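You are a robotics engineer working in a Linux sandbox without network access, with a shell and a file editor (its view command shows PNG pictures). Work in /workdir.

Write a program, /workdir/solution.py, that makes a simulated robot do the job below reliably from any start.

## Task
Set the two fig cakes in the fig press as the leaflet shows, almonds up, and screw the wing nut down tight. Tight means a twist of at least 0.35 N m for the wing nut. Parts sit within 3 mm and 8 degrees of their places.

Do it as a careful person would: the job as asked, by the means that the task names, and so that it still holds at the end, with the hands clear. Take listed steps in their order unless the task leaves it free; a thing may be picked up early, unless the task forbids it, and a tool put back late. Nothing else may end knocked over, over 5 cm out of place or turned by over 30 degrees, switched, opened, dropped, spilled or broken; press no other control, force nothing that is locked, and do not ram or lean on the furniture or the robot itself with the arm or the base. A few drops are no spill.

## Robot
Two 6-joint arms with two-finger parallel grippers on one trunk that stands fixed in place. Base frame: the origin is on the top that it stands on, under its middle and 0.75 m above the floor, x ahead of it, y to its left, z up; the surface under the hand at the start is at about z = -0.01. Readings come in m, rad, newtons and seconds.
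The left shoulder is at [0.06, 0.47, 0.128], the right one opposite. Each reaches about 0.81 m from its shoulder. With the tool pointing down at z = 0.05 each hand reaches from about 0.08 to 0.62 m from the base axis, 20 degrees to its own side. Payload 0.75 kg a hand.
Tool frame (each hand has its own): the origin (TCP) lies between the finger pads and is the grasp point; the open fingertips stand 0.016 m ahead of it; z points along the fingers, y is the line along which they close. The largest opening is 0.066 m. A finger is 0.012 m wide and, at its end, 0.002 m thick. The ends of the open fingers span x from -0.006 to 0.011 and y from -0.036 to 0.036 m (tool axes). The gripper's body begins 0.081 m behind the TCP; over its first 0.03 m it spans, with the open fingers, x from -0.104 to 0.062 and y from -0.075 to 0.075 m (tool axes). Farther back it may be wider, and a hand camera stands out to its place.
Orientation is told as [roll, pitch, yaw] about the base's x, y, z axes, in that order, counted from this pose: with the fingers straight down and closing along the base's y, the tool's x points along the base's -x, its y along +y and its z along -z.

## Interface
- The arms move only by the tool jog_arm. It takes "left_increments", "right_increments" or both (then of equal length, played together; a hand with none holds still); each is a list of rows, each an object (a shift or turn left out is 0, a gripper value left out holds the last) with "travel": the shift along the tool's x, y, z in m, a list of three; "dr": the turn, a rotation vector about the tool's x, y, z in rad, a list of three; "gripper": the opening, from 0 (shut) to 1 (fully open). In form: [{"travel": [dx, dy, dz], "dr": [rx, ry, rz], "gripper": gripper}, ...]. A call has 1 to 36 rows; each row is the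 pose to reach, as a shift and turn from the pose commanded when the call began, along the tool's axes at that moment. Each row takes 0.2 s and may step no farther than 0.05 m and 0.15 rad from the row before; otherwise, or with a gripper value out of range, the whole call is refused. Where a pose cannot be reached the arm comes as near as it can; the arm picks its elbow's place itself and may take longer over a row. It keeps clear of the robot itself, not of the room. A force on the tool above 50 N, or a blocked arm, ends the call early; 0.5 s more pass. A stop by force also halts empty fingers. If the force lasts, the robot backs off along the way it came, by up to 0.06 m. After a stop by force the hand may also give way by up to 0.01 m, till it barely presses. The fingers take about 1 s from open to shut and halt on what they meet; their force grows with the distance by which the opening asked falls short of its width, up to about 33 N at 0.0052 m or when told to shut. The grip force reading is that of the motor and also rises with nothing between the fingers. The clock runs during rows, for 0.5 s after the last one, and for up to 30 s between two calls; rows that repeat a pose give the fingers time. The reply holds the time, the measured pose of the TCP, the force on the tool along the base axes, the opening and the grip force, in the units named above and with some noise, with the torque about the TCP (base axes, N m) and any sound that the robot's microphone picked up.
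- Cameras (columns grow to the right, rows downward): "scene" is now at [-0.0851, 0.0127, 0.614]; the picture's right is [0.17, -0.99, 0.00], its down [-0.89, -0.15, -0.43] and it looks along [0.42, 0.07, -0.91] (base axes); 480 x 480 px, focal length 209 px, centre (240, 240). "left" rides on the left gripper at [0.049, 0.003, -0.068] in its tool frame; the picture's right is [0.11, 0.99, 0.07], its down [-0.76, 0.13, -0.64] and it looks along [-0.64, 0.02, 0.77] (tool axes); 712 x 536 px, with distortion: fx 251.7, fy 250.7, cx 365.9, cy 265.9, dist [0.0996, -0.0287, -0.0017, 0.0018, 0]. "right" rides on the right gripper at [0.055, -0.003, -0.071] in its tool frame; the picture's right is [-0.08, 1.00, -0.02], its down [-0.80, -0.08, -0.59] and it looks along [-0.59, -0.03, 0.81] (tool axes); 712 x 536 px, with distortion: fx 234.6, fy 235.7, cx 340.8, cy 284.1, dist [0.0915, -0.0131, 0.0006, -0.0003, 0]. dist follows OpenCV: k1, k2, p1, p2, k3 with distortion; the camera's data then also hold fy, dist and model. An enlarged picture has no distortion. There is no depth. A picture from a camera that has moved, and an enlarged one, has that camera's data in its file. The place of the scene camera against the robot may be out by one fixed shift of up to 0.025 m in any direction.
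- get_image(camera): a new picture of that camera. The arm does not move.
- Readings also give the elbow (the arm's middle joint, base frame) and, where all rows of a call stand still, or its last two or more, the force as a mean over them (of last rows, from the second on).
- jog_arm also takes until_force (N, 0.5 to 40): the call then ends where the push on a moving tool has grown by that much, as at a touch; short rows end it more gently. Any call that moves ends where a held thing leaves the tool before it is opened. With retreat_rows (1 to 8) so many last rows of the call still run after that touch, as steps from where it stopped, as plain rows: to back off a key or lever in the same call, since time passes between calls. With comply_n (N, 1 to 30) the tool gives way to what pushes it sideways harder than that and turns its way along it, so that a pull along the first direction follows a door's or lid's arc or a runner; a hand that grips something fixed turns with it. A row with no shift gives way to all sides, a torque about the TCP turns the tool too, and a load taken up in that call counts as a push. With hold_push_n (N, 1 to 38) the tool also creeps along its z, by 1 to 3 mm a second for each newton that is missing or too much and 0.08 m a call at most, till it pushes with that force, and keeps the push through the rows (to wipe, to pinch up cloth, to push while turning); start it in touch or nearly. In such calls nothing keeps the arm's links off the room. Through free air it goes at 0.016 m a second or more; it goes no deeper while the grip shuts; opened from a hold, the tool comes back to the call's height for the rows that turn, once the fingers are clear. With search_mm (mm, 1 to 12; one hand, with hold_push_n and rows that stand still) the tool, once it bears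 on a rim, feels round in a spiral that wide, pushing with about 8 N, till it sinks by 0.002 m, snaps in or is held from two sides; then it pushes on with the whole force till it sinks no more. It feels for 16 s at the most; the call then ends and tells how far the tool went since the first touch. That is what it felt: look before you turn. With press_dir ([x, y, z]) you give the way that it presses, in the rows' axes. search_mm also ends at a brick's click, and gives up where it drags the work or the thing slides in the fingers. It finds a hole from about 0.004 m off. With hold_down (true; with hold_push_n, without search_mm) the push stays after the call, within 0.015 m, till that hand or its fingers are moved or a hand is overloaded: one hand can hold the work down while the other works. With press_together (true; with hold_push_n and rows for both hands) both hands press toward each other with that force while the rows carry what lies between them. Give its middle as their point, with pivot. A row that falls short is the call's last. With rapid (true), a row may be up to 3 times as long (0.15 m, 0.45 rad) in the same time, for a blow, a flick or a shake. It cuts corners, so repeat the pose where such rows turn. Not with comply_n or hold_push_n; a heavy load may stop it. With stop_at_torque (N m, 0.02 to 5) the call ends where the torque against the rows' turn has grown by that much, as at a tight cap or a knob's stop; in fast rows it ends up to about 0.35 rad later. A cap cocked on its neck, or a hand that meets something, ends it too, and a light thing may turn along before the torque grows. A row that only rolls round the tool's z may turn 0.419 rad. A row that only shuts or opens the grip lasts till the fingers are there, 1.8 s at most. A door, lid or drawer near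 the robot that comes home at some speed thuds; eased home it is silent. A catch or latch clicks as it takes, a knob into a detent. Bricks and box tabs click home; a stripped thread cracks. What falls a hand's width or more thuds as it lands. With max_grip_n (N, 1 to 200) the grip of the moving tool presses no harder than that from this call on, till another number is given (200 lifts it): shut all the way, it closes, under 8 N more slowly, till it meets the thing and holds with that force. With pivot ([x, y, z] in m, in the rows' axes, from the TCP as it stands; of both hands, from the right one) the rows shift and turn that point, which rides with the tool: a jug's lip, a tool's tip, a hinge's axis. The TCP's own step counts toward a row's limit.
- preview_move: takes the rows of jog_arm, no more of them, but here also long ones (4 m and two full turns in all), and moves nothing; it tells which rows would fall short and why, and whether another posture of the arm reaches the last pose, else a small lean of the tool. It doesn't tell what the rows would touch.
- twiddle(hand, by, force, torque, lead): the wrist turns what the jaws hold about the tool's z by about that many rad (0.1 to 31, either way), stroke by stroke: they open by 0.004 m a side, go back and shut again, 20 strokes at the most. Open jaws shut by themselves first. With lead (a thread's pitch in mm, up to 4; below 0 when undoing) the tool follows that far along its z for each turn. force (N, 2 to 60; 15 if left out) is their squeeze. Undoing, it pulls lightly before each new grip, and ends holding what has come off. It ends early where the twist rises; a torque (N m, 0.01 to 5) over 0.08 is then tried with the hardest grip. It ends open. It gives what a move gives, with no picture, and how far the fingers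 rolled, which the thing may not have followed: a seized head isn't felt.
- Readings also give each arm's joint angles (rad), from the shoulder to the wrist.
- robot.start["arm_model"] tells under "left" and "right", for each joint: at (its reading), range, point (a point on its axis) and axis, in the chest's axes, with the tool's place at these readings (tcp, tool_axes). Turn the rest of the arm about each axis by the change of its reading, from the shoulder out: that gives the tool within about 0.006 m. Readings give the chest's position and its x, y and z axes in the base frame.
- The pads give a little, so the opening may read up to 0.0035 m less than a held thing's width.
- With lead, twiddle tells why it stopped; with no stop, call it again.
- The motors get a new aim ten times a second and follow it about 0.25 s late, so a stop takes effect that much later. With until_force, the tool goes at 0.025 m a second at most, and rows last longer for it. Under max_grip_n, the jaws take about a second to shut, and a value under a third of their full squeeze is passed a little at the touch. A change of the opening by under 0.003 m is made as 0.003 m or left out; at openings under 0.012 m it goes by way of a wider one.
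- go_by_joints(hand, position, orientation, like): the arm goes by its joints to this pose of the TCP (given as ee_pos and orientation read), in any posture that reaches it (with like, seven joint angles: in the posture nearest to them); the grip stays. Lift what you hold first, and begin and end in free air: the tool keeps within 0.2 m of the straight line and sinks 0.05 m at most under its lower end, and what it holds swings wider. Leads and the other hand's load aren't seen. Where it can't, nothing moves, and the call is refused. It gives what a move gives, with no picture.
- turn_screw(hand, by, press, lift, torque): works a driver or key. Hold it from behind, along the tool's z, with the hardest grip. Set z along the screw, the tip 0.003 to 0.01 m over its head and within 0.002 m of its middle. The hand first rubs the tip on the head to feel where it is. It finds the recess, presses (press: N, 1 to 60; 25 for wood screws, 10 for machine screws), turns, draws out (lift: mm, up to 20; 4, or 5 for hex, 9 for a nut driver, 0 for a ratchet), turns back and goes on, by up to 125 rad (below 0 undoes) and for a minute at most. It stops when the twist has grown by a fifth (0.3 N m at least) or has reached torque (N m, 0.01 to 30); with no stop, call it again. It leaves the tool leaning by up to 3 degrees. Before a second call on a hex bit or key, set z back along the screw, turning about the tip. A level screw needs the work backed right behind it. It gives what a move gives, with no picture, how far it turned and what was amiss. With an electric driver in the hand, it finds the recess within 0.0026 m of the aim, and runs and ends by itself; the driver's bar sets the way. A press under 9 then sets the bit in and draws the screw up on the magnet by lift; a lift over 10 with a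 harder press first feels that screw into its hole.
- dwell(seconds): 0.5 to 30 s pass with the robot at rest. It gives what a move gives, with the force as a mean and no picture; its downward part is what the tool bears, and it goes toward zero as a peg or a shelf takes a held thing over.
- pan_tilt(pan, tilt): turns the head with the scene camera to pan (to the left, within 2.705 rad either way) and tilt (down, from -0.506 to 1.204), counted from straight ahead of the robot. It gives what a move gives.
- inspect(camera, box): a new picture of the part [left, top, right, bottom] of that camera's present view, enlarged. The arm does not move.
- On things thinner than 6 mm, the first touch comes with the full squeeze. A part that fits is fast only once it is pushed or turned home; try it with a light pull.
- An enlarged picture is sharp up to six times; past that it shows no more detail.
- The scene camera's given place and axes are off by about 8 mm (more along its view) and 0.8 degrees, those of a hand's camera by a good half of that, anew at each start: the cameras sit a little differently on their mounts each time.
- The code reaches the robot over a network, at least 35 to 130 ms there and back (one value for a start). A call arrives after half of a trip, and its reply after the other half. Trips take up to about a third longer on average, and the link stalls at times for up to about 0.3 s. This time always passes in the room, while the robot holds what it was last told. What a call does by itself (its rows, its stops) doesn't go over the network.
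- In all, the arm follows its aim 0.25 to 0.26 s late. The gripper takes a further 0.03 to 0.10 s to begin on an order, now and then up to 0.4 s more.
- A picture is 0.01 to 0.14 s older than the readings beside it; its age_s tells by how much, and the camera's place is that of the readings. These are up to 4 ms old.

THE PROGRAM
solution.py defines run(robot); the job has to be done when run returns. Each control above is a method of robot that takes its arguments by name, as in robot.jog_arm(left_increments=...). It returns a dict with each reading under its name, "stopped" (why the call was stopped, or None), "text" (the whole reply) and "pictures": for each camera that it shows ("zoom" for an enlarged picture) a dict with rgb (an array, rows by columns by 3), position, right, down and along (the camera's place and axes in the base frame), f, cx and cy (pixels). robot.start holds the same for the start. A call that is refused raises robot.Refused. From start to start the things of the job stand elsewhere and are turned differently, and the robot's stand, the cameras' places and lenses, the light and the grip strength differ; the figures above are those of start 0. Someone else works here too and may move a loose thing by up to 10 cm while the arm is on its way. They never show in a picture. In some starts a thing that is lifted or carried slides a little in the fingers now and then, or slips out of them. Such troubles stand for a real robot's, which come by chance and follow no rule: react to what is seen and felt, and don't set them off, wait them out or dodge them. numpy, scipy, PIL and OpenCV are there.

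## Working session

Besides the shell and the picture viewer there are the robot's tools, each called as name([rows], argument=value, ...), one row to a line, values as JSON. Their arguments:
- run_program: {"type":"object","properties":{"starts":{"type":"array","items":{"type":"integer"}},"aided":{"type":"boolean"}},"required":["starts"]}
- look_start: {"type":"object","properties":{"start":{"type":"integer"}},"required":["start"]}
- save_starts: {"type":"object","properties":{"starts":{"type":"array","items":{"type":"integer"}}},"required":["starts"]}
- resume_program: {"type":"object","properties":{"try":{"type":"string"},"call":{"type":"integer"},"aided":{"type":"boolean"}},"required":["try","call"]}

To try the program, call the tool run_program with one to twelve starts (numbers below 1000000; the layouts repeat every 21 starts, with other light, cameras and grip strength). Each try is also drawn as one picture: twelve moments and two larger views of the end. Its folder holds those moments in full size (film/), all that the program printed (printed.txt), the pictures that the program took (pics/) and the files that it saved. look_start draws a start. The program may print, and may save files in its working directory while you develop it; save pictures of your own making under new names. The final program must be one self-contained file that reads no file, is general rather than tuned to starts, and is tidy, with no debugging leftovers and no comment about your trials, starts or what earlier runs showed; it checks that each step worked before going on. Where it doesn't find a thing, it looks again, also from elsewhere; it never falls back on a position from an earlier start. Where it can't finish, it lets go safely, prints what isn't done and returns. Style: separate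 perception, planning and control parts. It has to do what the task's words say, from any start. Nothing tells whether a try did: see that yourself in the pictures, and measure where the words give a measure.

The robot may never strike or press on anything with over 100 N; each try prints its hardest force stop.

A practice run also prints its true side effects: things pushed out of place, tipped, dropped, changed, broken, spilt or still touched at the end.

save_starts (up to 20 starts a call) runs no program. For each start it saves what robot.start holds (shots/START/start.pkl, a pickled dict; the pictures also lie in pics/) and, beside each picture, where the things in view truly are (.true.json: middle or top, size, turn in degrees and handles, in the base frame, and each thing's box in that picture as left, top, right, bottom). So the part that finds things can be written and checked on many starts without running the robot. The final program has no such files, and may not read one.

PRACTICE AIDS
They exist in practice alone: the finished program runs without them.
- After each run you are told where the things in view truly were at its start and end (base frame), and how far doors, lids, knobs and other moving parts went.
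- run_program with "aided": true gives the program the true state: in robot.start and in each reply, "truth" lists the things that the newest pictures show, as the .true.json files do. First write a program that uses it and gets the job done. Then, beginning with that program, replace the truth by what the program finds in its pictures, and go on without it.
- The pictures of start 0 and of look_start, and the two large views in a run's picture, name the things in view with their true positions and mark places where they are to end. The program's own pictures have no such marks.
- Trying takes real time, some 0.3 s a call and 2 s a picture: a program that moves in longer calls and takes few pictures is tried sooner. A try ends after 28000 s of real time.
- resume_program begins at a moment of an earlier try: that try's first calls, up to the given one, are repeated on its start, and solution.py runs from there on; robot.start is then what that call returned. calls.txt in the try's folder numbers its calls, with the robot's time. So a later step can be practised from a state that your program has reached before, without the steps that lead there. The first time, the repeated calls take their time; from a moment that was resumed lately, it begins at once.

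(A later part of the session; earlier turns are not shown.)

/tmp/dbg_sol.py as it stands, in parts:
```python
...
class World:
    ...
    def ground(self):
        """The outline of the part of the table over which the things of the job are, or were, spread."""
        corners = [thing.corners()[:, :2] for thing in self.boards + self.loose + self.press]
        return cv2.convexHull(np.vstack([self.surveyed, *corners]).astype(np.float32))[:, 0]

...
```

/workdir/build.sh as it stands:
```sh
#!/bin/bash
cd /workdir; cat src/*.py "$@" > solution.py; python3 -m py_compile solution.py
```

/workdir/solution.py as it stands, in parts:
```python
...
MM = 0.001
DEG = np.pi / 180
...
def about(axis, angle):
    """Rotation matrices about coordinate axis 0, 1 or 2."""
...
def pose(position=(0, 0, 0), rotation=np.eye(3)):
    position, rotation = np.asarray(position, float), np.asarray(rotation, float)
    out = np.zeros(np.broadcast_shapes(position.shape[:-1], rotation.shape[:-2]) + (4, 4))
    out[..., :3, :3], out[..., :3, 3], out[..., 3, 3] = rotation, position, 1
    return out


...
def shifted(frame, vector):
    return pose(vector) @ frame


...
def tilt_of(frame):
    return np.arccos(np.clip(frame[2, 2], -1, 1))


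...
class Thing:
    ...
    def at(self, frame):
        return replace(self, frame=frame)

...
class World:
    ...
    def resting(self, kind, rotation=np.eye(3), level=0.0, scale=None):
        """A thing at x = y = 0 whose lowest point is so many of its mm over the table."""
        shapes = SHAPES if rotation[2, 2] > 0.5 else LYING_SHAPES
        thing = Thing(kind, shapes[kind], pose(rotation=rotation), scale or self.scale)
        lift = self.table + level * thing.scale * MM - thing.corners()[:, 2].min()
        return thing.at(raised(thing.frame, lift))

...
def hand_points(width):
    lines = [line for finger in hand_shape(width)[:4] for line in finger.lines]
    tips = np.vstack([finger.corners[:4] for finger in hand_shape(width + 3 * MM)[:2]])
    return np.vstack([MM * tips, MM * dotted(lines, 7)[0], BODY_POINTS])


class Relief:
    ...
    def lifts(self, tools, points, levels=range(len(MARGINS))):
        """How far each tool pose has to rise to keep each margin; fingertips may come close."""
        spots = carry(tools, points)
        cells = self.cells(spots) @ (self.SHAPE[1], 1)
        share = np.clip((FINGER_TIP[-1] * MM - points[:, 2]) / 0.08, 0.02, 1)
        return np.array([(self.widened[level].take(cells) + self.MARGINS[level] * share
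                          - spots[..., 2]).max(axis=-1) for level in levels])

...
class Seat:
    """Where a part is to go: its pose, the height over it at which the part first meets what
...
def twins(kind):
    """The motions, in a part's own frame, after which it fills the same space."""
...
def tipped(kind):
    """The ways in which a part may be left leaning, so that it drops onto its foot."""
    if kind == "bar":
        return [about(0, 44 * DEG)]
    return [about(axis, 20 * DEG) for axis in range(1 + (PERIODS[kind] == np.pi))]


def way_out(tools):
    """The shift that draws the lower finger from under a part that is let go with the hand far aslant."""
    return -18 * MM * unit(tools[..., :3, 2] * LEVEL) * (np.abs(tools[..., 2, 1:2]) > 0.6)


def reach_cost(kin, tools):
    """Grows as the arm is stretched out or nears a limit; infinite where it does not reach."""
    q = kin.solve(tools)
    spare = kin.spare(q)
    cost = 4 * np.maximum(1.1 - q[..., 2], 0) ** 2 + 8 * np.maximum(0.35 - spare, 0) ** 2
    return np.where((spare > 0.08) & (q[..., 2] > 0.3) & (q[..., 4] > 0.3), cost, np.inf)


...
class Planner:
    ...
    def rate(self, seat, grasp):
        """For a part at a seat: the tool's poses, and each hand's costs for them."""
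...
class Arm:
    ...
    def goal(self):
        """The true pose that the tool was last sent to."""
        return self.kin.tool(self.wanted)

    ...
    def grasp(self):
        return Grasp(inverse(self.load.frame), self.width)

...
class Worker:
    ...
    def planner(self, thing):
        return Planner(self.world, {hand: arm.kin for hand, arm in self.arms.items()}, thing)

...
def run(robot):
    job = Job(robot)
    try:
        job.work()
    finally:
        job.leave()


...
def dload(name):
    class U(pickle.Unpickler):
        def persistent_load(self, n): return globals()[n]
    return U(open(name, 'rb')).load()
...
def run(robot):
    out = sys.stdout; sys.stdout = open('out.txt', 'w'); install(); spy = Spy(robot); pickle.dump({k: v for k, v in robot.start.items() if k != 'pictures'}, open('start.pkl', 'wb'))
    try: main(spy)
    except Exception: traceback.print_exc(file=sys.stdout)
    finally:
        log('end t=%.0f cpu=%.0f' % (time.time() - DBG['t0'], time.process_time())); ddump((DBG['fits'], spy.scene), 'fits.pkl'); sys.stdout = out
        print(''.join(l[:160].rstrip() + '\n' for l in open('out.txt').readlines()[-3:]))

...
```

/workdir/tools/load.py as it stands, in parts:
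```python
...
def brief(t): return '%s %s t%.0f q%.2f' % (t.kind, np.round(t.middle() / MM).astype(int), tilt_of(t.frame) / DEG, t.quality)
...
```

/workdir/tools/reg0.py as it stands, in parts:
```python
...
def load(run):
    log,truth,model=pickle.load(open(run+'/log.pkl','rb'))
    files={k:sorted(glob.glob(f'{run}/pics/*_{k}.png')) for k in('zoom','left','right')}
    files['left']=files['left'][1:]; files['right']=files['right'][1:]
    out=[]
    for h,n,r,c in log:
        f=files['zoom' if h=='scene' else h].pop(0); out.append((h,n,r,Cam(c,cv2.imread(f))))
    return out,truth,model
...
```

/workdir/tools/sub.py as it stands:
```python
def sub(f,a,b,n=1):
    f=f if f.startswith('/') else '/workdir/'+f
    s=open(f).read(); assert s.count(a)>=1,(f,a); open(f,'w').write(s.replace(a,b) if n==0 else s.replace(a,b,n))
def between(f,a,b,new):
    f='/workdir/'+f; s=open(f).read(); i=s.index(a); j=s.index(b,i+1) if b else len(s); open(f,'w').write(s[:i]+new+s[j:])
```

```bash
cd /workdir && cat > /tmp/why.py <<'EOF'
exec(open('tools/load.py').read())
job,_,_=dload('runs/044_start322/ck_870.pkl')
arm=job.arms['left']
m=job.world.resting('bar',tipped('bar')[0])
print(m.frame[:3,3]/MM, job.world.table/MM)
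for yaw in range(0,360,20):
    seat=Seat(pose((0.384,0.012,0),about(2,yaw*DEG))@m.frame,drop=3*MM)
    g=arm.grasp()
    pl=job.planner(arm.load.at(seat.frame))
    tools=seat.frame@pl.twins@g.frame
    print(yaw,pl.rate(seat,g)[1][0],'reach',reach_cost(arm.kin,tools)[[0,3]],'lifts',pl.relief.lifts(tools,hand_points(g.opening)).T[[0,3]].ravel()/MM,pl.relief.lifts(shifted(tools,way_out(tools)),hand_points(g.opening)).T[[0,3],0]/MM)
EOF
OMP_NUM_THREADS=1 python3 /tmp/why.py; grep -n "^ *8[5-7][0-9]" runs/044_start322/calls.txt | cut -c1-200 | tail -12; python3 - <<'EOF'
import re
s=open('/workdir/runs/044_start322/solution.py').read()
import subprocess
cur=subprocess.run('cat /workdir/src/*.py',shell=True,capture_output=True,text=True).stdout
print(s.startswith(cur))
EOF
```

```text
[0.  0.  3.4] -3.7446404464062435
0 [inf inf inf 2.5] reach [inf  0.] lifts [ 0.5  0.6  0.7  2.1 10.1  0.4  0.4  0.5  2.  10. ] [0.5 0.4]
20 [inf inf inf inf] reach [inf inf] lifts [ 0.5  0.6  0.7  2.1 10.1  0.4  0.4  0.5  2.  10. ] [0.5 0.4]
40 [inf inf inf inf] reach [inf inf] lifts [ 0.5  0.6  0.7  2.1 10.1  0.4  0.4  0.5  2.  10. ] [0.5 0.4]
60 [inf inf inf inf] reach [inf inf] lifts [ 0.5  0.6  0.7  2.1 10.1  0.4  0.4  0.5  2.  51.2] [ 0.5 24.3]
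80 [inf inf inf inf] reach [ 0. inf] lifts [ 0.5  0.6  0.7 33.  49.1  0.4  0.4  0.5  2.  10. ] [23.2  0.4]
100 [3.2 inf inf inf] reach [ 0. inf] lifts [ 0.5  0.6  0.7  2.1 10.1  0.4  0.4  0.5  2.  10. ] [0.5 0.4]
120 [2.6 inf inf inf] reach [0.1 inf] lifts [ 0.5  0.6  0.7  2.1 10.1  0.4  0.4  0.5  2.  10. ] [0.5 0.4]
140 [4.4 inf inf inf] reach [1.7 inf] lifts [ 0.5  0.6  0.7  2.1 10.1  0.4  0.4  0.5  2.  10. ] [0.5 0.4]
160 [inf inf inf inf] reach [inf inf] lifts [ 0.5  0.6  0.7  2.1 10.1  0.4  0.4  0.5  2.  10. ] [0.5 0.4]
180 [inf inf inf inf] reach [inf inf] lifts [ 0.5  0.6  0.7  2.1 10.1  0.4  0.4  0.5  2.  10. ] [0.5 0.4]
200 [inf inf inf inf] reach [inf inf] lifts [ 0.5  0.6  0.7  2.1 10.1  0.4  0.4  0.5  2.  10. ] [0.5 0.4]
220 [inf inf inf inf] reach [inf inf] lifts [ 0.5  0.6  0.7 72.4 96.2 24.7 32.8 37.6 53.6 68.4] [ 0.5 41.6]
240 [inf inf inf inf] reach [inf inf] lifts [14.3 17.3 67.4 77.7 96.2 51.7 54.7 64.6 75.5 89.5] [71.  69.5]
260 [inf inf inf inf] reach [inf inf] lifts [49.6 53.6 62.5 73.5 88.4 57.6 60.6 70.5 81.5 95.4] [67.4 75.4]
280 [inf inf inf inf] reach [inf inf] lifts [57.6 60.6 70.5 81.5 95.4 50.7 53.7 63.6 74.6 89.5] [75.4 67.5]
300 [inf inf inf inf] reach [inf 0.5] lifts [ 51.7  54.7  64.6  75.5  89.5  26.   29.   68.5  84.  102.6] [69.5 72. ]
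320 [inf inf inf inf] reach [1.2 0. ] lifts [ 29.9  38.9  48.8  54.7  73.7   0.4   0.4   0.5  73.5 102.6] [47.7 61.5]
340 [inf inf inf 3.2] reach [0.6 0. ] lifts [ 0.5  0.6  0.7  2.1 33.1  0.4  0.4  0.5  2.  10. ] [0.5 0.4]
868:868 1017.0 s jog_arm
869:869 1018.1 s dwell
870:870 1018.2 s inspect
871:871 1019.5 s dwell
872:872 1019.7 s inspect
873:873 1024.8 s jog_arm
874:874 1025.6 s go_by_joints
875:875 1025.6 s inspect
876:876 1025.7 s inspect
877:877 1025.8 s inspect
878:878 1025.9 s inspect
879:879 1026.0 s inspect
True
```

```bash
cd /workdir && cat > /tmp/why.py <<'EOF'
exec(open('tools/load.py').read())
job,_,_=dload('runs/044_start322/ck_870.pkl')
arm=job.arms['left']
np.set_printoptions(precision=3)
print(arm.goal); b=arm.load.at(arm.goal@arm.load.frame); print(b.frame, tilt_of(b.frame)/DEG)
print(arm.load.scale, arm.load.solids, arm.width, arm.load.frame)
print([brief(t) for t in job.world.loose])
EOF
OMP_NUM_THREADS=1 python3 /tmp/why.py; sed -n '/^ *86[0-9]/p' runs/044_start322/calls.txt; grep -n "def tool_for" -A6 runs/044_start322/solution.py
```

```text
[[-0.838  0.441 -0.321  0.388]
 [ 0.532  0.536 -0.656  0.014]
 [-0.117 -0.72  -0.684  0.113]
 [ 0.     0.     0.     1.   ]]
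[[-0.768  0.459  0.447  0.375]
 [ 0.64   0.554  0.532  0.002]
 [-0.003  0.695 -0.719  0.11 ]
 [ 0.     0.     0.     1.   ]] 135.9956090409403
1.0345154066108964 [<__main__.Prism object at 0x7ff783762410>] 0.0186 [[ 0.985 -0.172 -0.007  0.005]
 [ 0.007 -0.002  1.    -0.009]
 [-0.172 -0.985 -0.     0.014]
 [ 0.     0.     0.     1.   ]]
['nut [341 327  19] t0 q0.57', 'washer [351 252  21] t0 q0.52', 'spring [348 212  26] t0 q0.50']
860 1006.9 s jog_arm
861 1008.5 s jog_arm
862 1009.4 s jog_arm
863 1010.2 s jog_arm
864 1011.4 s jog_arm
865 1012.3 s jog_arm
866 1013.4 s dwell
867 1013.5 s inspect
868 1017.0 s jog_arm
869 1018.1 s dwell
2237:    def tool_for(self, arm, seat):
2238-        """The tool's pose that leaves the load at a seat, or as near over it as the hand can come."""
2239-        roomy = replace(seat, drop=seat.drop + 2 * MM)
2240-        return self.planner(arm.load.at(seat.frame)).best_tool(arm.hand, roomy, arm.grasp())
2241-
2242-    @staticmethod
2243-    def fall(arm, tool, seat):
```

```bash
cd /workdir && cat src/30_world.py
```

```text
# ======================================================================================
# Perception: what stands where
# ======================================================================================

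# Turns (axis, angle) that take a part from upright to the other ways in which it can lie, or lean.
RESTS = {"mould": [(0, 90)], "cake": [(0, 90), (0, 180)], "bar": [(0, 90)], "spring": [(0, 90)],
         "follower": [(0, 101), (1, 110), (0, 180)], "nut": [(0, 96), (0, 180)]}
LEANS = {"mould": [(0, 30)], "cake": [(0, 25), (0, 60)], "follower": [(0, 25), (1, 25), (1, 75)],
         "bar": [(1, 10), (1, 22)], "washer": [(0, 25)], "nut": [(1, 25), (0, 65)]}

# The order in which parts are looked for, and how high over the table they are kept (mm).
STORED_AT = {"bar": 0, "mould": 0, "cake": 10, "follower": 0, "nut": 8, "washer": 20, "spring": 8}
COUNTS = {"bar": 1, "mould": 2, "cake": 2, "follower": 2, "nut": 1, "washer": 1, "spring": 1}
BOARDS = {"fig board": ["cake"], "peg board": ["spring", "washer", "nut"]}
SCALES = (0.93, 0.98, 1.03, 1.08)


def rests(kind, leaning=False):
    turns = RESTS.get(kind, []) + LEANS.get(kind, []) * leaning
    return [np.eye(3)] + [about(axis, angle * DEG) for axis, angle in turns]


def on_its_side(rotation):
    return abs(rotation[2, 2]) < 0.5


def headings(thing):
    """A part on its side: as it seems to lie and as it may rest, under all turns about its middle."""
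    middle = thing.middle()
    own = carry(inverse(thing.frame), middle)
    return [thing.at(pose(middle, about(2, yaw * DEG) @ rotation) @ pose(-own))
            for rotation in (thing.frame[:3, :3], *filter(on_its_side, rests(thing.kind)))
            for yaw in range(0, 360, 20)]


def around(point, reach):
    return point[:2] - reach * SIDES[:, None]


def lies_over(thing, slab):
    return slab.solids[0].distance(slab.inward(thing.middle()) * LEVEL + UP) < 0


def toward_eye(thing, eye, rise):
    """A thing moved along the line of sight until it is so much higher."""
    sight = eye - thing.middle()
    return thing.at(shifted(thing.frame, sight * rise / sight[2]))


class Changes:
    """Where the scene camera's view differs from its first one, or showed a part in that."""

    def __init__(self, top, parts):
        self.eye, self.height, self.first = top.eye, top.height, top.rgb.copy()
        for part in parts:
            cv2.fillConvexPoly(self.first, cv2.convexHull(self._cells(part.corners())[:, ::-1].copy()), (0, 0, 255))
        self.update(top)

    def _cells(self, points):
        level = meet_level(pose(self.eye), points - self.eye, self.height)[:, :2]
        return np.clip((level - TopView.CORNER) / MM, 0, np.array(TopView.SHAPE) - 1).astype(np.int32)

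    def update(self, top):
        ratios = (np.log((now + np.float32(20)) / (first + np.float32(20)))
                  for now, first in zip(cv2.split(top.rgb), cv2.split(self.first)))
        self.changed = np.any([np.abs(blur(ratio, 1.5)) > 0.13 for ratio in ratios], axis=0)

    def allow(self, thing, screens):
        """Whether a thing can be where it is thought to be: there is a change, or the place is hidden."""
        points = (2 * thing.corners() + thing.middle()) / 3
        possible = self.changed[tuple(self._cells(points).T)]
        return np.any([possible, *(screen.hides(points, self.eye) for screen in screens)], axis=0).mean() > 0.55


class World:
    """All that is known of the things on the table."""

    AREA = np.array([(-0.08, -0.55), (0.64, 0.6)])
    BACK_AREA = np.array([(0.2, -0.6), (0.75, 0.7)])
    SEEN = 0.36
    MERITS = (0.75, 0.4, 0.0)

    def __init__(self, table):
        self.table, self.scale = table, 1.0
        self.fixed = list(ROBOT_BODY)
        self.boards = []
        self.loose = []
        self.press = []
        self.doubted = []
        self.lost_at = None
        self.changes = None
        self.failed_grips = []
        self.surveyed = np.array([thing.position[:2] for thing in self.fixed])

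    @property
    def things(self):
        return self.fixed + self.boards + self.loose + self.press

    @property
    def base(self):
        return self.press[0]

    def ground(self):
        """The outline of the part of the table over which the things of the job are, or were, spread."""
        corners = [thing.corners()[:, :2] for thing in self.boards + self.loose + self.press]
        return cv2.convexHull(np.vstack([self.surveyed, *corners]).astype(np.float32))[:, 0]

    def resting(self, kind, rotation=np.eye(3), level=0.0, scale=None):
        """A thing at x = y = 0 whose lowest point is so many of its mm over the table."""
        shapes = SHAPES if rotation[2, 2] > 0.5 else LYING_SHAPES
        thing = Thing(kind, shapes[kind], pose(rotation=rotation), scale or self.scale)
        lift = self.table + level * thing.scale * MM - thing.corners()[:, 2].min()
        return thing.at(raised(thing.frame, lift))

    def _of_unknown_size(self, kind, top, area):
        models = [self.resting(kind, scale=scale) for scale in SCALES]
        return search(top, models, area, self.things, growth=0.02)

    def find_bystanders(self, whole_view):
        """Finds the leaflet and the crock, which only have to be kept clear of."""
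        leaflet = search_print(whole_view, self.resting("leaflet"), *leaflet_print(), self.BACK_AREA)
        crock = self._of_unknown_size("crock", TopView([whole_view], 0.3), self.BACK_AREA)[0]
        self.fixed += [thing for thing, least in ((leaflet, 0.5), (crock, 0.3)) if thing.quality > least]

    def find_base(self, top):
        base = self._of_unknown_size("base", top, self.AREA)[0]
        if base.quality > self.SEEN:
            self.press, self.scale = [base], base.scale

    def survey(self, top):
        """Takes in the first look over the table, at which the parts should still be laid out."""
        for kind in STORED_AT:
            self._admit(top, self._laid_out(top, kind, self.AREA), COUNTS[kind])
        for kind, carries in BOARDS.items():
            parts = [thing for thing in self.loose if thing.kind in carries]
            area = around(np.median([thing.position for thing in parts], axis=0), 0.07) if parts else self.AREA
            board = max(self._of_unknown_size(kind, top, area),
                        key=lambda slab: slab.quality + 0.15 * sum(lies_over(part, slab) for part in parts))
            for part in parts:
                if not lies_over(part, board):
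                    self.loose.remove(part)
                elif part.kind == "spring":
                    toward = pose(rotation=about(2, np.pi * (board.inward(part.position)[0] < 0)))
                    board = replace(board, solids=board.solids + PEGS, frame=board.frame @ toward)
            self.boards.append(board)
        self.surveyed = self.ground()
        self.find_strays(top)
        if not self.missing():
            self.changes = Changes(top, self.loose)

    def press_has_moved(self, top):
        """Whether the press, which an arm may hide, is clearly seen at another place; that is then taken in."""
        press = self._assembly()
        here = self._seen_again(top, press, ())
        found = here if here.quality > 0.45 else self._followed(top, press)
        has_moved = (found.quality > max(0.3, here.quality + 0.1)
                     and np.linalg.norm(found.position - press.position) > 12 * MM)
        if has_moved:
            self.move_press(found)
        return has_moved

    def keep_what_stands(self, top):
        """Follows the press and the boards, and forgets the parts that are no longer seen where they were."""
        press = self._followed(top, self._assembly())
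        if press.quality < 0.3:
            raise Trouble("the press is not seen")
        self.move_press(press)
        if self.changes:
            self.changes.update(top)
        for board in self.boards:
            if self._seen_again(top, board, self.things).quality < 0.6 * board.quality:
                board.frame = self._followed(top, board).frame
        self.loose = [thing for thing in self.loose if self._seen_again(top, thing, self.things).quality > 0.33]

    def find_strays(self, top, held=(), least_merit=0.0):
        """Searches for the missing parts, however they may lie, and most closely where they were lost."""
        areas = [self.AREA] if self.lost_at is None else [self.AREA, around(self.lost_at, 0.09)]
        for kind in sorted(set(self.missing(held)), key=list(STORED_AT).index):
            models = [self.resting(kind, rotation) for rotation in rests(kind, leaning=True)]
            found = [thing for model, area in itertools.product(models, areas)
                     for thing in search(top, [model], area, self.things, tries=max(12 // len(models), 3),
                                         level=1.5 * MM, depth=4 * MM, tilt=4 * DEG, settle=self._settled)]
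            found += [thing for board in self.boards if kind in BOARDS[board.kind]
                      for thing in self._laid_out(top, kind, around(board.position, 0.1))]
            found += self._on_bar(top, kind)
            merits = {thing: self._merit(thing, top.eye) for thing in found}
            found = sorted((thing for thing in found if merits[thing] > least_merit), key=merits.get, reverse=True)
            self._admit(top, found, self.missing(held).count(kind))

    def missing(self, held=()):
        """The kinds of the parts whose place is not known, one entry for each part."""
        known = [thing.kind for thing in (*self.things, *held)]
        return [kind for kind, count in COUNTS.items() for _ in range(count - known.count(kind))]

    def buried(self, thing):
        """Whether a part would have to be sunk into the table, a board or the base."""
        return thing.corners()[:, 2].min() < self.table - 7 * MM or any(
            slab.solids[0].distance(slab.inward(thing.middle())) < -2 for slab in (self.base, *self.boards))

    def pick_up(self, thing):
        """Takes note that a part is in a hand, which ends the search for it."""
        self.loose.remove(thing)
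        self.lost_at = None

    def doubt(self, thing):
        """Forgets a part that a closer look did not bear out."""
        self.loose.remove(thing)
        self.doubted.append(thing)

    def _trust(self, thing):
        """The quality of a find, less something for each time that one like it was doubted."""
        return thing.quality - 0.16 * sum(
            other.kind == thing.kind and np.linalg.norm(other.middle() - thing.middle()) < 12 * MM
            and abs(tilt_of(other.frame) - tilt_of(thing.frame)) < 0.5 for other in self.doubted)

    @staticmethod
    def _seen_again(top, thing, others):
        doubt = np.vstack([freedom(level=1.5 * MM, yaw=1 * DEG), along_sight(thing, top.frame, 2 * MM)])
        return fit(thing, views_of(thing, top.views), doubt, others, points=250)

    def _followed(self, top, thing):
        """A thing that is alike end for end, where it is seen now: at its known place or nearby."""
        nearby = search(top, [thing.at(pose(thing.position * UP))], around(thing.position, 0.13), tries=1)
        found = max(self._seen_again(top, thing, ()), *nearby, key=lambda option: option.quality)
        spin = wrap(yaw_of(found.frame) - yaw_of(thing.frame), np.pi)
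        level = toward_eye(found, top.eye, (thing.position - found.position)[2])
        return found.at(pose(level.position, about(2, spin) @ thing.frame[:3, :3]))

    def _assembly(self):
        """The base and all that is on it, but for the nut's wings, as one thing."""
        solids = []
        for thing in self.press:
            x, _, z = self.base.inward(thing.middle()) - thing.inward(thing.middle())
            solids += [solid.moved(x, z) for solid in thing.solids[:1 if thing.kind == "nut" else None]]
        return replace(self.base, solids=solids)

    def _settled(self, thing, eye):
        """A thing that seems to lie on the table, moved toward the eye onto any slab that it lies on;
        None where nothing can have come to lie."""
        slabs = [self.base] + self.boards
        lifted = [toward_eye(thing, eye, slab.solids[0].corners[:, 2].max() * slab.scale * MM) for slab in slabs]
        thing = next((option for option, slab in zip(lifted, slabs) if lies_over(option, slab)), thing)
        return thing if self.changes is None or self.changes.allow(thing, self.fixed + self.press) else None

    def _laid_out(self, top, kind, area):
        model = self.resting(kind, level=STORED_AT[kind])
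        return search(top, [model], area, self.fixed + self.loose + self.press, depth=4 * MM)

    def _on_bar(self, top, kind):
        """Finds of a part that stands on the bar, once that is in the press."""
        model = self.resting(kind, level=BAR_TOP)
        return [thing for bar in self.press if bar.kind == "bar"
                for thing in search(top, [model], around(bar.position, 0.1), self.things, tries=3, depth=3 * MM,
                                    settle=lambda guess, _: guess if lies_over(guess, bar) else None)]

    def _merit(self, thing, eye):
        """How much visible outline speaks for a find; less so, the farther it is from the known things
        and from where it was lost."""
        outline = thing.outline(eye, 2.0)[0]
        seen = ~np.any([other.hides(outline, eye, 2.0) for other in self.things], axis=0)
        away = min(cv2.pointPolygonTest(self.ground(), thing.middle()[:2].tolist(), True), 0)
        rolled = 0 if self.lost_at is None else np.linalg.norm((thing.middle() - self.lost_at)[:2])
        return (self._trust(thing) - 0.2) * np.sqrt(seen.sum() * seen.mean()) / (1 + (away / 0.1) ** 2 + rolled / 0.1)

    def _admit(self, top, found, count):
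        """Takes the first so many finds that can be real for loose parts."""
        enough, least = len(self.loose) + count, self.SEEN - 0.08 * bool(self.changes)
        for thing in found:
            sunk = max(self.table - thing.corners()[:, 2].min(), 0)
            thing = toward_eye(thing, top.eye, sunk)
            if (len(self.loose) < enough and self._trust(thing) > least and sunk < 12 * MM
                    and not any(overlap(thing, other) or in_line(thing, other, top.eye) for other in self.loose)):
                self.loose.append(thing)

    def move_press(self, base):
        """Takes in a new pose of the base, which carries all that is on it."""
        step = base.frame @ inverse(self.base.frame)
        for thing in self.press:
            thing.frame = step @ thing.frame
```

```bash
cd /workdir && cat > /tmp/why.py <<'EOF'
exec(open('tools/load.py').read())
job,_,_=dload('runs/044_start322/ck_870.pkl')
arm=job.arms['left']
m=job.world.resting('bar',tipped('bar')[0])
seat=Seat(pose((0.384,0.012,0),about(2,320*DEG))@m.frame,drop=3*MM)
print('as it was', job.planner(arm.load.at(seat.frame)).rate(seat,arm.grasp())[1][0])
b=job.world.resting('bar',about(0,np.pi/2)); b.frame=pose((0.382,0.016,0))@b.frame
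job.world.loose.append(b); job.world.surveyed=job.world.ground(); job.world.loose.remove(b)
print('ground kept', job.planner(arm.load.at(seat.frame)).rate(seat,arm.grasp())[1][0])
EOF
OMP_NUM_THREADS=1 python3 /tmp/why.py
```

```text
as it was [inf inf inf inf]
ground kept [4.7 inf inf 2.5]
```

```bash
cd /workdir && python3 - <<'EOF'
exec(open('tools/sub.py').read())
sub('src/30_world.py','''        """Takes note that a part is in a hand, which ends the search for it."""
        self.loose.remove(thing)
        self.lost_at = None
''','''        """Takes note that a part is in a hand, which ends the search for it."""
        self.surveyed, self.lost_at = self.ground(), None
        self.loose.remove(thing)
''')
EOF
./build.sh && python3 tools/lint.py && wc -l solution.py && cp -r src src_bak_045 && (OMP_NUM_THREADS=1 timeout 500 python3 tools/mock.py 3 | tail -15)
```

```text
lines 2659 long []
2659 solution.py
3 mou:l10 mou:l10 cak:r10 cak:l20 fol:r10 fol:r0 fol:l10 bar:r20 spr:l0 was:l0 nut:l0 calls 763 pics 114 cpu 31
```

run_program(starts=[320,321,331,332,333,334,335,336,337,338,339,340], aided=false)

```text
start 320: the program ran to its end; ended at 1392 s after 1163 calls; force stops 0; side effects: none; picture: runs/045_start320/film.png
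truly, at the start (base frame, m): press base middle [0.142, 0.02, 0.076], turned -95.0 degrees; steel mould middle [0.117, 0.328, 0.016], turned -62.0 degrees; fig cake middle [0.307, 0.242, 0.017], turned -8.0 degrees; wooden follower middle [0.277, -0.097, 0.015], turned -109.0 degrees; steel mould middle [0.09, 0.23, 0.016], turned -134.0 degrees; fig cake middle [0.298, 0.149, 0.017], turned 9.0 degrees; wooden follower middle [0.235, -0.263, 0.015], turned -39.0 degrees; press bar middle [0.327, -0.174, 0.001], turned -99.0 degrees; press spring middle [0.134, -0.173, 0.015], turned -115.0 degrees; brass washer middle [0.133, -0.237, 0.015], turned -106.0 degrees; wing nut middle [0.126, -0.302, 0.013], turned -37.0 degrees; stoneware crock middle [0.415, -0.457, 0.06], turned -145.0 degrees; fig board middle [0.301, 0.194, -0.002], turned -80.0 degrees; peg board middle [0.133, -0.237, 0.004], turned -91.0 degrees; leaflet middle [0.498, 0.332, 0.121], turned -92.0 degrees
truly, at the end (base frame, m): press base middle [0.142, 0.017, 0.076], turned -96.0 degrees; steel mould middle [0.149, 0.086, 0.044], turned 32.0 degrees; wooden follower middle [0.149, 0.086, 0.077], turned -96.0 degrees; steel mould middle [0.136, -0.052, 0.044], turned -95.0 degrees; wooden follower middle [0.136, -0.052, 0.076], turned -96.0 degrees; press bar middle [0.143, 0.017, 0.096], turned -96.0 degrees; press spring middle [0.143, 0.018, 0.12], turned -130.0 degrees; brass washer middle [0.143, 0.018, 0.137], turned 108.0 degrees; wing nut middle [0.142, 0.017, 0.153], turned 64.0 degrees; stoneware crock middle [0.415, -0.457, 0.06], turned -145.0 degrees; leaflet middle [0.498, 0.332, 0.121], turned -92.0 degrees; peg board middle [0.133, -0.238, 0.004], turned -91.0 degrees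; fig board middle [0.301, 0.194, -0.002], turned -80.0 degrees
Done: the press is assembled and its nut is tight.

start 321: the program ran to its end; ended at 1501 s after 1186 calls; force stops 0; side effects: none; picture: runs/045_start321/film.png
truly, at the start (base frame, m): press base middle [0.262, 0.089, 0.077], turned -89.0 degrees; steel mould middle [0.081, 0.314, 0.017], turned -93.0 degrees; fig cake middle [0.29, 0.467, 0.018], turned 3.0 degrees; wooden follower middle [0.234, -0.147, 0.016], turned -134.0 degrees; steel mould middle [0.172, 0.328, 0.017], turned -115.0 degrees; fig cake middle [0.271, 0.381, 0.018], turned -73.0 degrees; wooden follower middle [0.359, -0.105, 0.016], turned 18.0 degrees; press bar middle [0.486, -0.032, 0.002], turned -98.0 degrees; press spring middle [0.101, -0.101, 0.016], turned -35.0 degrees; brass washer middle [0.093, -0.159, 0.015], turned -76.0 degrees; wing nut middle [0.073, -0.236, 0.014], turned -117.0 degrees; leaflet middle [0.536, 0.462, 0.13], turned -95.0 degrees; fig board middle [0.277, 0.418, -0.002], turned -86.0 degrees; peg board middle [0.093, -0.159, 0.005], turned -85.0 degrees; stoneware crock middle [0.581, -0.303, 0.069], turned -82.0 degrees
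truly, at the end (base frame, m): press base middle [0.261, 0.091, 0.077], turned -89.0 degrees; steel mould middle [0.262, 0.02, 0.045], turned -136.0 degrees; wooden follower middle [0.262, 0.021, 0.078], turned -88.0 degrees; steel mould middle [0.26, 0.161, 0.045], turned -23.0 degrees; wooden follower middle [0.26, 0.16, 0.078], turned 92.0 degrees; press bar middle [0.261, 0.091, 0.098], turned -89.0 degrees; press spring middle [0.261, 0.09, 0.122], turned -3.0 degrees; brass washer middle [0.262, 0.092, 0.14], turned -80.0 degrees; wing nut middle [0.261, 0.091, 0.155], turned -118.0 degrees; fig board middle [0.277, 0.418, -0.002], turned -86.0 degrees; leaflet middle [0.536, 0.462, 0.13], turned -95.0 degrees
Setback: the nut is not where it was expected.
Done: the press is assembled and its nut is tight.

start 331: the program ran to its end; ended at 1340 s after 1130 calls; force stops 0; side effects: none; picture: runs/045_start331/film.png
truly, at the start (base frame, m): press base middle [0.212, 0.089, 0.082], turned -100.0 degrees; steel mould middle [0.16, 0.352, 0.017], turned -85.0 degrees; fig cake middle [0.15, -0.141, 0.016], turned -152.0 degrees; wooden follower middle [0.246, 0.311, 0.016], turned -92.0 degrees; steel mould middle [0.283, -0.088, 0.017], turned -85.0 degrees; fig cake middle [0.124, -0.245, 0.016], turned 54.0 degrees; wooden follower middle [0.278, -0.206, 0.016], turned -34.0 degrees; press bar middle [0.431, -0.099, 0.001], turned -152.0 degrees; press spring middle [0.422, 0.419, 0.016], turned -45.0 degrees; brass washer middle [0.382, 0.386, 0.016], turned 47.0 degrees; wing nut middle [0.349, 0.306, 0.014], turned -110.0 degrees; leaflet middle [0.562, 0.307, 0.132], turned -105.0 degrees; peg board middle [0.382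, 0.386, 0.004], turned -120.0 degrees; fig board middle [0.142, -0.202, -0.004], turned -95.0 degrees
truly, at the end (base frame, m): press base middle [0.128, 0.036, 0.082], turned -100.0 degrees; steel mould middle [0.141, 0.111, 0.047], turned -4.0 degrees; fig cake middle [0.141, 0.111, 0.043], turned -151.0 degrees; wooden follower middle [0.142, 0.11, 0.082], turned -100.0 degrees; steel mould middle [0.115, -0.038, 0.047], turned -110.0 degrees; fig cake middle [0.116, -0.038, 0.043], turned 110.0 degrees; wooden follower middle [0.116, -0.037, 0.083], turned 80.0 degrees; press bar middle [0.129, 0.036, 0.104], turned -100.0 degrees; press spring middle [0.128, 0.036, 0.13], turned -158.0 degrees; brass washer middle [0.129, 0.035, 0.149], turned -22.0 degrees; wing nut middle [0.128, 0.036, 0.165], turned 71.0 degrees; stoneware crock middle [0.468, -0.445, 0.068], turned -120.0 degrees; peg board middle [0.381, 0.386, 0.004], turned -120.0 degrees; leaflet middle [0.562, 0.307, 0.132], turned -105.0 degrees; fig board middle [0.142, -0.202, -0.004], turned -95.0 degrees
Done: the press is assembled and its nut is tight.

start 332: the program ran to its end; ended at 1453 s after 1207 calls; force stops 0; side effects: none; picture: runs/045_start332/film.png
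truly, at the start (base frame, m): press base middle [0.123, 0.054, 0.076], turned -85.0 degrees; steel mould middle [0.044, 0.29, 0.017], turned -42.0 degrees; fig cake middle [0.252, 0.403, 0.018], turned 36.0 degrees; wooden follower middle [0.281, 0.0, 0.016], turned -108.0 degrees; steel mould middle [0.107, 0.335, 0.017], turned -97.0 degrees; fig cake middle [0.27, 0.292, 0.018], turned 18.0 degrees; wooden follower middle [0.356, -0.153, 0.016], turned -7.0 degrees; press bar middle [0.42, -0.017, 0.002], turned -31.0 degrees; press spring middle [0.159, -0.138, 0.016], turned 2.0 degrees; brass washer middle [0.167, -0.202, 0.016], turned 96.0 degrees; wing nut middle [0.158, -0.285, 0.014], turned -141.0 degrees; fig board middle [0.263, 0.358, -0.001], turned -95.0 degrees; leaflet middle [0.428, 0.476, 0.127], turned -84.0 degrees; peg board middle [0.167, -0.202, 0.005], turned -83.0 degrees; stoneware crock middle [0.589, -0.271, 0.069], turned -45.0 degrees
truly, at the end (base frame, m): press base middle [0.122, 0.056, 0.076], turned -86.0 degrees; steel mould middle [0.126, -0.013, 0.045], turned 7.0 degrees; wooden follower middle [0.117, 0.123, 0.077], turned -87.0 degrees; steel mould middle [0.117, 0.124, 0.045], turned 42.0 degrees; wooden follower middle [0.126, -0.012, 0.077], turned 94.0 degrees; press bar middle [0.122, 0.055, 0.097], turned -87.0 degrees; press spring middle [0.122, 0.055, 0.12], turned -83.0 degrees; brass washer middle [0.121, 0.056, 0.138], turned 92.0 degrees; wing nut middle [0.122, 0.056, 0.153], turned -40.0 degrees; leaflet middle [0.428, 0.476, 0.127], turned -84.0 degrees; fig board middle [0.264, 0.358, -0.001], turned -95.0 degrees; peg board middle [0.167, -0.203, 0.005], turned -83.0 degrees
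Done: the press is assembled and its nut is tight.

start 333: the program ran to its end; ended at 1355 s after 1099 calls; force stops 0; side effects: none; picture: runs/045_start333/film.png
truly, at the start (base frame, m): press base middle [0.267, -0.037, 0.077], turned -88.0 degrees; steel mould middle [0.103, 0.23, 0.021], turned -89.0 degrees; fig cake middle [0.295, 0.289, 0.022], turned -142.0 degrees; wooden follower middle [0.363, -0.172, 0.02], turned -59.0 degrees; steel mould middle [0.099, 0.121, 0.021], turned -118.0 degrees; fig cake middle [0.342, 0.222, 0.022], turned -42.0 degrees; wooden follower middle [0.412, -0.307, 0.02], turned -14.0 degrees; press bar middle [0.497, -0.258, 0.007], turned -90.0 degrees; press spring middle [0.23, -0.249, 0.02], turned -168.0 degrees; brass washer middle [0.226, -0.309, 0.02], turned 79.0 degrees; wing nut middle [0.202, -0.383, 0.018], turned -83.0 degrees; peg board middle [0.226, -0.309, 0.01], turned -94.0 degrees; fig board middle [0.338, 0.253, 0.004], turned -59.0 degrees; stoneware crock middle [0.639, -0.516, 0.071], turned -106.0 degrees; leaflet middle [0.591, 0.284, 0.132], turned -74.0 degrees
truly, at the end (base frame, m): press base middle [0.268, -0.035, 0.077], turned -88.0 degrees; steel mould middle [0.266, 0.031, 0.047], turned 33.0 degrees; wooden follower middle [0.267, 0.031, 0.078], turned 92.0 degrees; steel mould middle [0.271, -0.1, 0.047], turned -67.0 degrees; wooden follower middle [0.271, -0.099, 0.077], turned 92.0 degrees; press bar middle [0.269, -0.034, 0.096], turned -88.0 degrees; press spring middle [0.269, -0.035, 0.119], turned 56.0 degrees; brass washer middle [0.269, -0.035, 0.135], turned 112.0 degrees; wing nut middle [0.268, -0.035, 0.149], turned -163.0 degrees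; peg board middle [0.226, -0.31, 0.01], turned -94.0 degrees; fig board middle [0.338, 0.253, 0.004], turned -59.0 degrees
Done: the press is assembled and its nut is tight.

start 334: the program ran to its end; ended at 1416 s after 1163 calls; force stops 0; side effects: none; picture: runs/045_start334/film.png
truly, at the start (base frame, m): press base middle [0.26, 0.058, 0.074], turned -66.0 degrees; steel mould middle [0.425, -0.262, 0.014], turned -68.0 degrees; fig cake middle [0.371, 0.358, 0.015], turned -44.0 degrees; wooden follower middle [0.273, 0.315, 0.013], turned -65.0 degrees; steel mould middle [0.321, -0.103, 0.014], turned -114.0 degrees; fig cake middle [0.417, 0.272, 0.015], turned 133.0 degrees; wooden follower middle [0.095, 0.301, 0.013], turned -49.0 degrees; press bar middle [0.449, -0.061, -0.001], turned -120.0 degrees; press spring middle [0.235, -0.118, 0.013], turned -35.0 degrees; brass washer middle [0.222, -0.203, 0.013], turned -82.0 degrees; wing nut middle [0.209, -0.272, 0.011], turned -132.0 degrees; peg board middle [0.222, -0.203, 0.002], turned -88.0 degrees; fig board middle [0.391, 0.307, -0.005], turned -71.0 degrees; stoneware crock middle [0.627, -0.278, 0.061], turned -81.0 degrees; leaflet middle [0.595, 0.411, 0.116], turned -84.0 degrees
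truly, at the end (base frame, m): press base middle [0.262, 0.056, 0.074], turned -67.0 degrees; steel mould middle [0.29, -0.008, 0.042], turned 164.0 degrees; wooden follower middle [0.235, 0.12, 0.075], turned -66.0 degrees; steel mould middle [0.235, 0.12, 0.042], turned 164.0 degrees; wooden follower middle [0.29, -0.008, 0.075], turned -67.0 degrees; press bar middle [0.263, 0.057, 0.094], turned -67.0 degrees; press spring middle [0.263, 0.057, 0.118], turned -28.0 degrees; brass washer middle [0.263, 0.056, 0.136], turned -78.0 degrees; wing nut middle [0.262, 0.056, 0.151], turned 126.0 degrees; fig board middle [0.391, 0.307, -0.005], turned -71.0 degrees; peg board middle [0.221, -0.204, 0.002], turned -88.0 degrees; leaflet middle [0.595, 0.411, 0.116], turned -84.0 degrees
Done: the press is assembled and its nut is tight.

start 335: the program ran to its end; ended at 1527 s after 1227 calls; force stops 0; side effects: none; picture: runs/045_start335/film.png
truly, at the start (base frame, m): press base middle [0.175, 0.076, 0.08], turned -96.0 degrees; steel mould middle [0.306, -0.243, 0.018], turned -59.0 degrees; fig cake middle [0.421, 0.27, 0.016], turned 145.0 degrees; wooden follower middle [0.245, 0.29, 0.017], turned -114.0 degrees; steel mould middle [0.308, -0.156, 0.018], turned -113.0 degrees; fig cake middle [0.391, 0.18, 0.016], turned 35.0 degrees; wooden follower middle [0.147, 0.356, 0.017], turned -35.0 degrees; press bar middle [0.406, -0.147, 0.002], turned -91.0 degrees; press spring middle [0.207, -0.141, 0.017], turned -157.0 degrees; brass washer middle [0.195, -0.208, 0.016], turned -97.0 degrees; wing nut middle [0.18, -0.29, 0.014], turned -23.0 degrees; fig board middle [0.4, 0.248, -0.003], turned -111.0 degrees; peg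 board middle [0.194, -0.208, 0.005], turned -101.0 degrees; leaflet middle [0.581, 0.372, 0.117], turned -89.0 degrees; stoneware crock middle [0.519, -0.42, 0.064], turned -130.0 degrees
truly, at the end (base frame, m): press base middle [0.174, 0.077, 0.08], turned -96.0 degrees; steel mould middle [0.166, 0.003, 0.047], turned -66.0 degrees; wooden follower middle [0.166, 0.003, 0.081], turned 84.0 degrees; steel mould middle [0.182, 0.149, 0.047], turned -105.0 degrees; wooden follower middle [0.182, 0.149, 0.081], turned 83.0 degrees; press bar middle [0.174, 0.076, 0.102], turned -96.0 degrees; press spring middle [0.175, 0.077, 0.127], turned -135.0 degrees; brass washer middle [0.174, 0.077, 0.146], turned -76.0 degrees; wing nut middle [0.174, 0.077, 0.162], turned 110.0 degrees; stoneware crock middle [0.519, -0.42, 0.064], turned -130.0 degrees; peg board middle [0.194, -0.208, 0.005], turned -101.0 degrees; fig board middle [0.4, 0.248, -0.003], turned -111.0 degrees; leaflet middle [0.581, 0.372, 0.117], turned -89.0 degrees
Done: the press is assembled and its nut is tight.

start 336: the program ran to its end; ended at 1503 s after 1245 calls; force stops 0; side effects: none; picture: runs/045_start336/film.png
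truly, at the start (base frame, m): press base middle [0.302, 0.119, 0.076], turned -84.0 degrees; steel mould middle [0.205, 0.388, 0.015], turned -125.0 degrees; fig cake middle [0.346, 0.408, 0.015], turned 51.0 degrees; wooden follower middle [0.328, -0.108, 0.014], turned -84.0 degrees; steel mould middle [0.108, 0.297, 0.015], turned -99.0 degrees; fig cake middle [0.321, 0.305, 0.015], turned -9.0 degrees; wooden follower middle [0.234, -0.223, 0.014], turned 12.0 degrees; press bar middle [0.491, -0.098, -0.001], turned -126.0 degrees; press spring middle [0.124, 0.021, 0.014], turned 63.0 degrees; brass washer middle [0.122, -0.06, 0.013], turned 80.0 degrees; wing nut middle [0.104, -0.13, 0.012], turned -176.0 degrees; stoneware crock middle [0.583, -0.338, 0.061], turned -69.0 degrees; fig board middle [0.325, 0.373, -0.005], turned -99.0 degrees; leaflet middle [0.527, 0.45, 0.133], turned -84.0 degrees
truly, at the end (base frame, m): press base middle [0.302, 0.119, 0.076], turned -85.0 degrees; steel mould middle [0.296, 0.19, 0.043], turned -45.0 degrees; wooden follower middle [0.296, 0.189, 0.076], turned -85.0 degrees; steel mould middle [0.309, 0.049, 0.043], turned -154.0 degrees; wooden follower middle [0.308, 0.05, 0.076], turned -85.0 degrees; press bar middle [0.302, 0.12, 0.097], turned -85.0 degrees; press spring middle [0.302, 0.12, 0.121], turned 83.0 degrees; brass washer middle [0.302, 0.12, 0.139], turned 97.0 degrees; wing nut middle [0.302, 0.119, 0.155], turned 52.0 degrees; fig board middle [0.325, 0.373, -0.005], turned -99.0 degrees; leaflet middle [0.527, 0.45, 0.133], turned -84.0 degrees
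Done: the press is assembled and its nut is tight.

start 337: the program ran to its end; ended at 1347 s after 1156 calls; force stops 1, the hardest at 50 N; side effects: none; picture: runs/045_start337/film.png
truly, at the start (base frame, m): press base middle [0.202, 0.14, 0.075], turned -78.0 degrees; steel mould middle [0.314, -0.142, 0.015], turned -54.0 degrees; fig cake middle [0.196, -0.159, 0.015], turned 131.0 degrees; wooden follower middle [0.121, 0.34, 0.014], turned -106.0 degrees; steel mould middle [0.316, -0.063, 0.015], turned -68.0 degrees; fig cake middle [0.195, -0.246, 0.015], turned 70.0 degrees; wooden follower middle [0.03, 0.318, 0.014], turned 10.0 degrees; press bar middle [0.409, -0.091, 0.0], turned -93.0 degrees; press spring middle [0.303, 0.465, 0.014], turned 153.0 degrees; brass washer middle [0.291, 0.41, 0.014], turned -77.0 degrees; wing nut middle [0.319, 0.33, 0.012], turned 109.0 degrees; leaflet middle [0.484, 0.513, 0.121], turned -73.0 degrees; peg board middle [0.291, 0.41, 0.003], turned -75.0 degrees; stoneware crock middle [0.539, -0.238, 0.067], turned -89.0 degrees; fig board middle [0.195, -0.203, -0.004], turned -72.0 degrees
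truly, at the end (base frame, m): press base middle [0.2, 0.152, 0.075], turned -79.0 degrees; steel mould middle [0.213, 0.083, 0.043], turned 134.0 degrees; fig cake middle [0.187, 0.221, 0.039], turned 143.0 degrees; wooden follower middle [0.187, 0.22, 0.076], turned -79.0 degrees; steel mould middle [0.187, 0.221, 0.043], turned -118.0 degrees; fig cake middle [0.213, 0.084, 0.039], turned 82.0 degrees; wooden follower middle [0.213, 0.083, 0.076], turned 101.0 degrees; press bar middle [0.2, 0.153, 0.096], turned -79.0 degrees; press spring middle [0.2, 0.152, 0.12], turned 106.0 degrees; brass washer middle [0.2, 0.152, 0.137], turned -118.0 degrees; wing nut middle [0.2, 0.152, 0.152], turned -60.0 degrees; peg board middle [0.29, 0.409, 0.003], turned -74.0 degrees; leaflet middle [0.484, 0.513, 0.121], turned -73.0 degrees; fig board middle [0.195, -0.203, -0.004], turned -72.0 degrees
Done: the press is assembled and its nut is tight.

start 338: the program ran to its end; ended at 1424 s after 1172 calls; force stops 0; side effects: none; picture: runs/045_start338/film.png
truly, at the start (base frame, m): press base middle [0.31, 0.1, 0.068], turned -103.0 degrees; steel mould middle [0.275, -0.055, 0.013], turned -128.0 degrees; fig cake middle [0.394, 0.39, 0.013], turned 149.0 degrees; wooden follower middle [0.224, 0.306, 0.012], turned -114.0 degrees; steel mould middle [0.155, 0.27, 0.013], turned -98.0 degrees; fig cake middle [0.343, 0.3, 0.013], turned 53.0 degrees; wooden follower middle [0.29, -0.205, 0.012], turned -39.0 degrees; press bar middle [0.438, -0.097, -0.001], turned -80.0 degrees; press spring middle [0.18, -0.048, 0.012], turned 136.0 degrees; brass washer middle [0.165, -0.131, 0.011], turned -92.0 degrees; wing nut middle [0.143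, -0.195, 0.01], turned 33.0 degrees; peg board middle [0.165, -0.131, 0.001], turned -93.0 degrees; fig board middle [0.367, 0.351, -0.005], turned -110.0 degrees; leaflet middle [0.66, 0.288, 0.12], turned -97.0 degrees
truly, at the end (base frame, m): press base middle [0.312, 0.099, 0.068], turned -103.0 degrees; steel mould middle [0.297, 0.036, 0.038], turned -49.0 degrees; wooden follower middle [0.325, 0.163, 0.069], turned -103.0 degrees; steel mould middle [0.326, 0.163, 0.038], turned 23.0 degrees; wooden follower middle [0.297, 0.036, 0.069], turned 77.0 degrees; press bar middle [0.311, 0.1, 0.087], turned 77.0 degrees; press spring middle [0.312, 0.099, 0.11], turned 159.0 degrees; brass washer middle [0.311, 0.099, 0.126], turned -91.0 degrees; wing nut middle [0.312, 0.099, 0.14], turned 127.0 degrees; fig board middle [0.367, 0.351, -0.005], turned -110.0 degrees
Done: the press is assembled and its nut is tight.

start 339: the program ran to its end; ended at 1295 s after 1080 calls; force stops 0; side effects: none; picture: runs/045_start339/film.png
truly, at the start (base frame, m): press base middle [0.169, 0.049, 0.082], turned -101.0 degrees; steel mould middle [0.066, 0.306, 0.021], turned -128.0 degrees; fig cake middle [0.007, -0.153, 0.021], turned -87.0 degrees; wooden follower middle [0.244, -0.142, 0.02], turned -138.0 degrees; steel mould middle [0.185, 0.249, 0.021], turned -118.0 degrees; fig cake middle [0.04, -0.25, 0.021], turned -148.0 degrees; wooden follower middle [0.169, -0.311, 0.02], turned -32.0 degrees; press bar middle [0.322, -0.2, 0.006], turned -105.0 degrees; press spring middle [0.322, 0.325, 0.02], turned -128.0 degrees; brass washer middle [0.332, 0.247, 0.02], turned 101.0 degrees; wing nut middle [0.342, 0.155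, 0.018], turned 6.0 degrees; peg board middle [0.332, 0.247, 0.009], turned -88.0 degrees; leaflet middle [0.567, 0.291, 0.124], turned -111.0 degrees; fig board middle [0.029, -0.194, 0.002], turned -74.0 degrees; stoneware crock middle [0.401, -0.458, 0.072], turned -150.0 degrees
truly, at the end (base frame, m): press base middle [0.17, 0.051, 0.082], turned -101.0 degrees; steel mould middle [0.184, 0.121, 0.05], turned -4.0 degrees; fig cake middle [0.184, 0.121, 0.046], turned -50.0 degrees; wooden follower middle [0.183, 0.121, 0.084], turned -101.0 degrees; steel mould middle [0.156, -0.02, 0.05], turned 156.0 degrees; fig cake middle [0.157, -0.02, 0.046], turned -33.0 degrees; wooden follower middle [0.156, -0.019, 0.083], turned 79.0 degrees; press bar middle [0.17, 0.051, 0.104], turned -101.0 degrees; press spring middle [0.17, 0.05, 0.128], turned -171.0 degrees; brass washer middle [0.17, 0.05, 0.146], turned 71.0 degrees; wing nut middle [0.17, 0.051, 0.162], turned 1.0 degrees; stoneware crock middle [0.401, -0.458, 0.072], turned -150.0 degrees; peg board middle [0.331, 0.247, 0.009], turned -88.0 degrees; leaflet middle [0.567, 0.291, 0.124], turned -111.0 degrees
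Done: the press is assembled and its nut is tight.

start 340: the program ran to its end; ended at 1430 s after 1126 calls; force stops 0; side effects: none; picture: runs/045_start340/film.png
truly, at the start (base frame, m): press base middle [0.21, 0.048, 0.077], turned -106.0 degrees; steel mould middle [0.204, 0.374, 0.019], turned -50.0 degrees; fig cake middle [0.111, -0.198, 0.019], turned -155.0 degrees; wooden follower middle [0.31, -0.087, 0.018], turned -101.0 degrees; steel mould middle [0.212, -0.231, 0.019], turned -123.0 degrees; fig cake middle [0.075, -0.288, 0.019], turned 14.0 degrees; wooden follower middle [0.128, 0.267, 0.018], turned 10.0 degrees; press bar middle [0.444, -0.126, 0.004], turned -78.0 degrees; press spring middle [0.385, 0.364, 0.018], turned -121.0 degrees; brass washer middle [0.356, 0.315, 0.017], turned 91.0 degrees; wing nut middle [0.346, 0.263, 0.016], turned 50.0 degrees; peg board middle [0.356, 0.315, 0.007], turned -100.0 degrees; leaflet middle [0.608, 0.321, 0.133], turned -91.0 degrees; stoneware crock middle [0.428, -0.37, 0.066], turned -83.0 degrees; fig board middle [0.1, -0.228, 0.0], turned -97.0 degrees
truly, at the end (base frame, m): press base middle [0.209, 0.048, 0.077], turned -107.0 degrees; steel mould middle [0.229, 0.114, 0.046], turned 21.0 degrees; fig cake middle [0.229, 0.113, 0.042], turned 142.0 degrees; wooden follower middle [0.19, -0.017, 0.078], turned -106.0 degrees; steel mould middle [0.19, -0.017, 0.046], turned 30.0 degrees; fig cake middle [0.19, -0.017, 0.042], turned 134.0 degrees; wooden follower middle [0.229, 0.113, 0.079], turned -106.0 degrees; press bar middle [0.21, 0.047, 0.098], turned -106.0 degrees; press spring middle [0.21, 0.048, 0.121], turned -33.0 degrees; brass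 washer middle [0.209, 0.047, 0.139], turned 67.0 degrees; wing nut middle [0.209, 0.048, 0.154], turned -97.0 degrees; stoneware crock middle [0.428, -0.37, 0.066], turned -83.0 degrees; peg board middle [0.355, 0.315, 0.007], turned -100.0 degrees; fig board middle [0.1, -0.228, 0.0], turned -97.0 degrees
Done: the press is assembled and its nut is tight.
```

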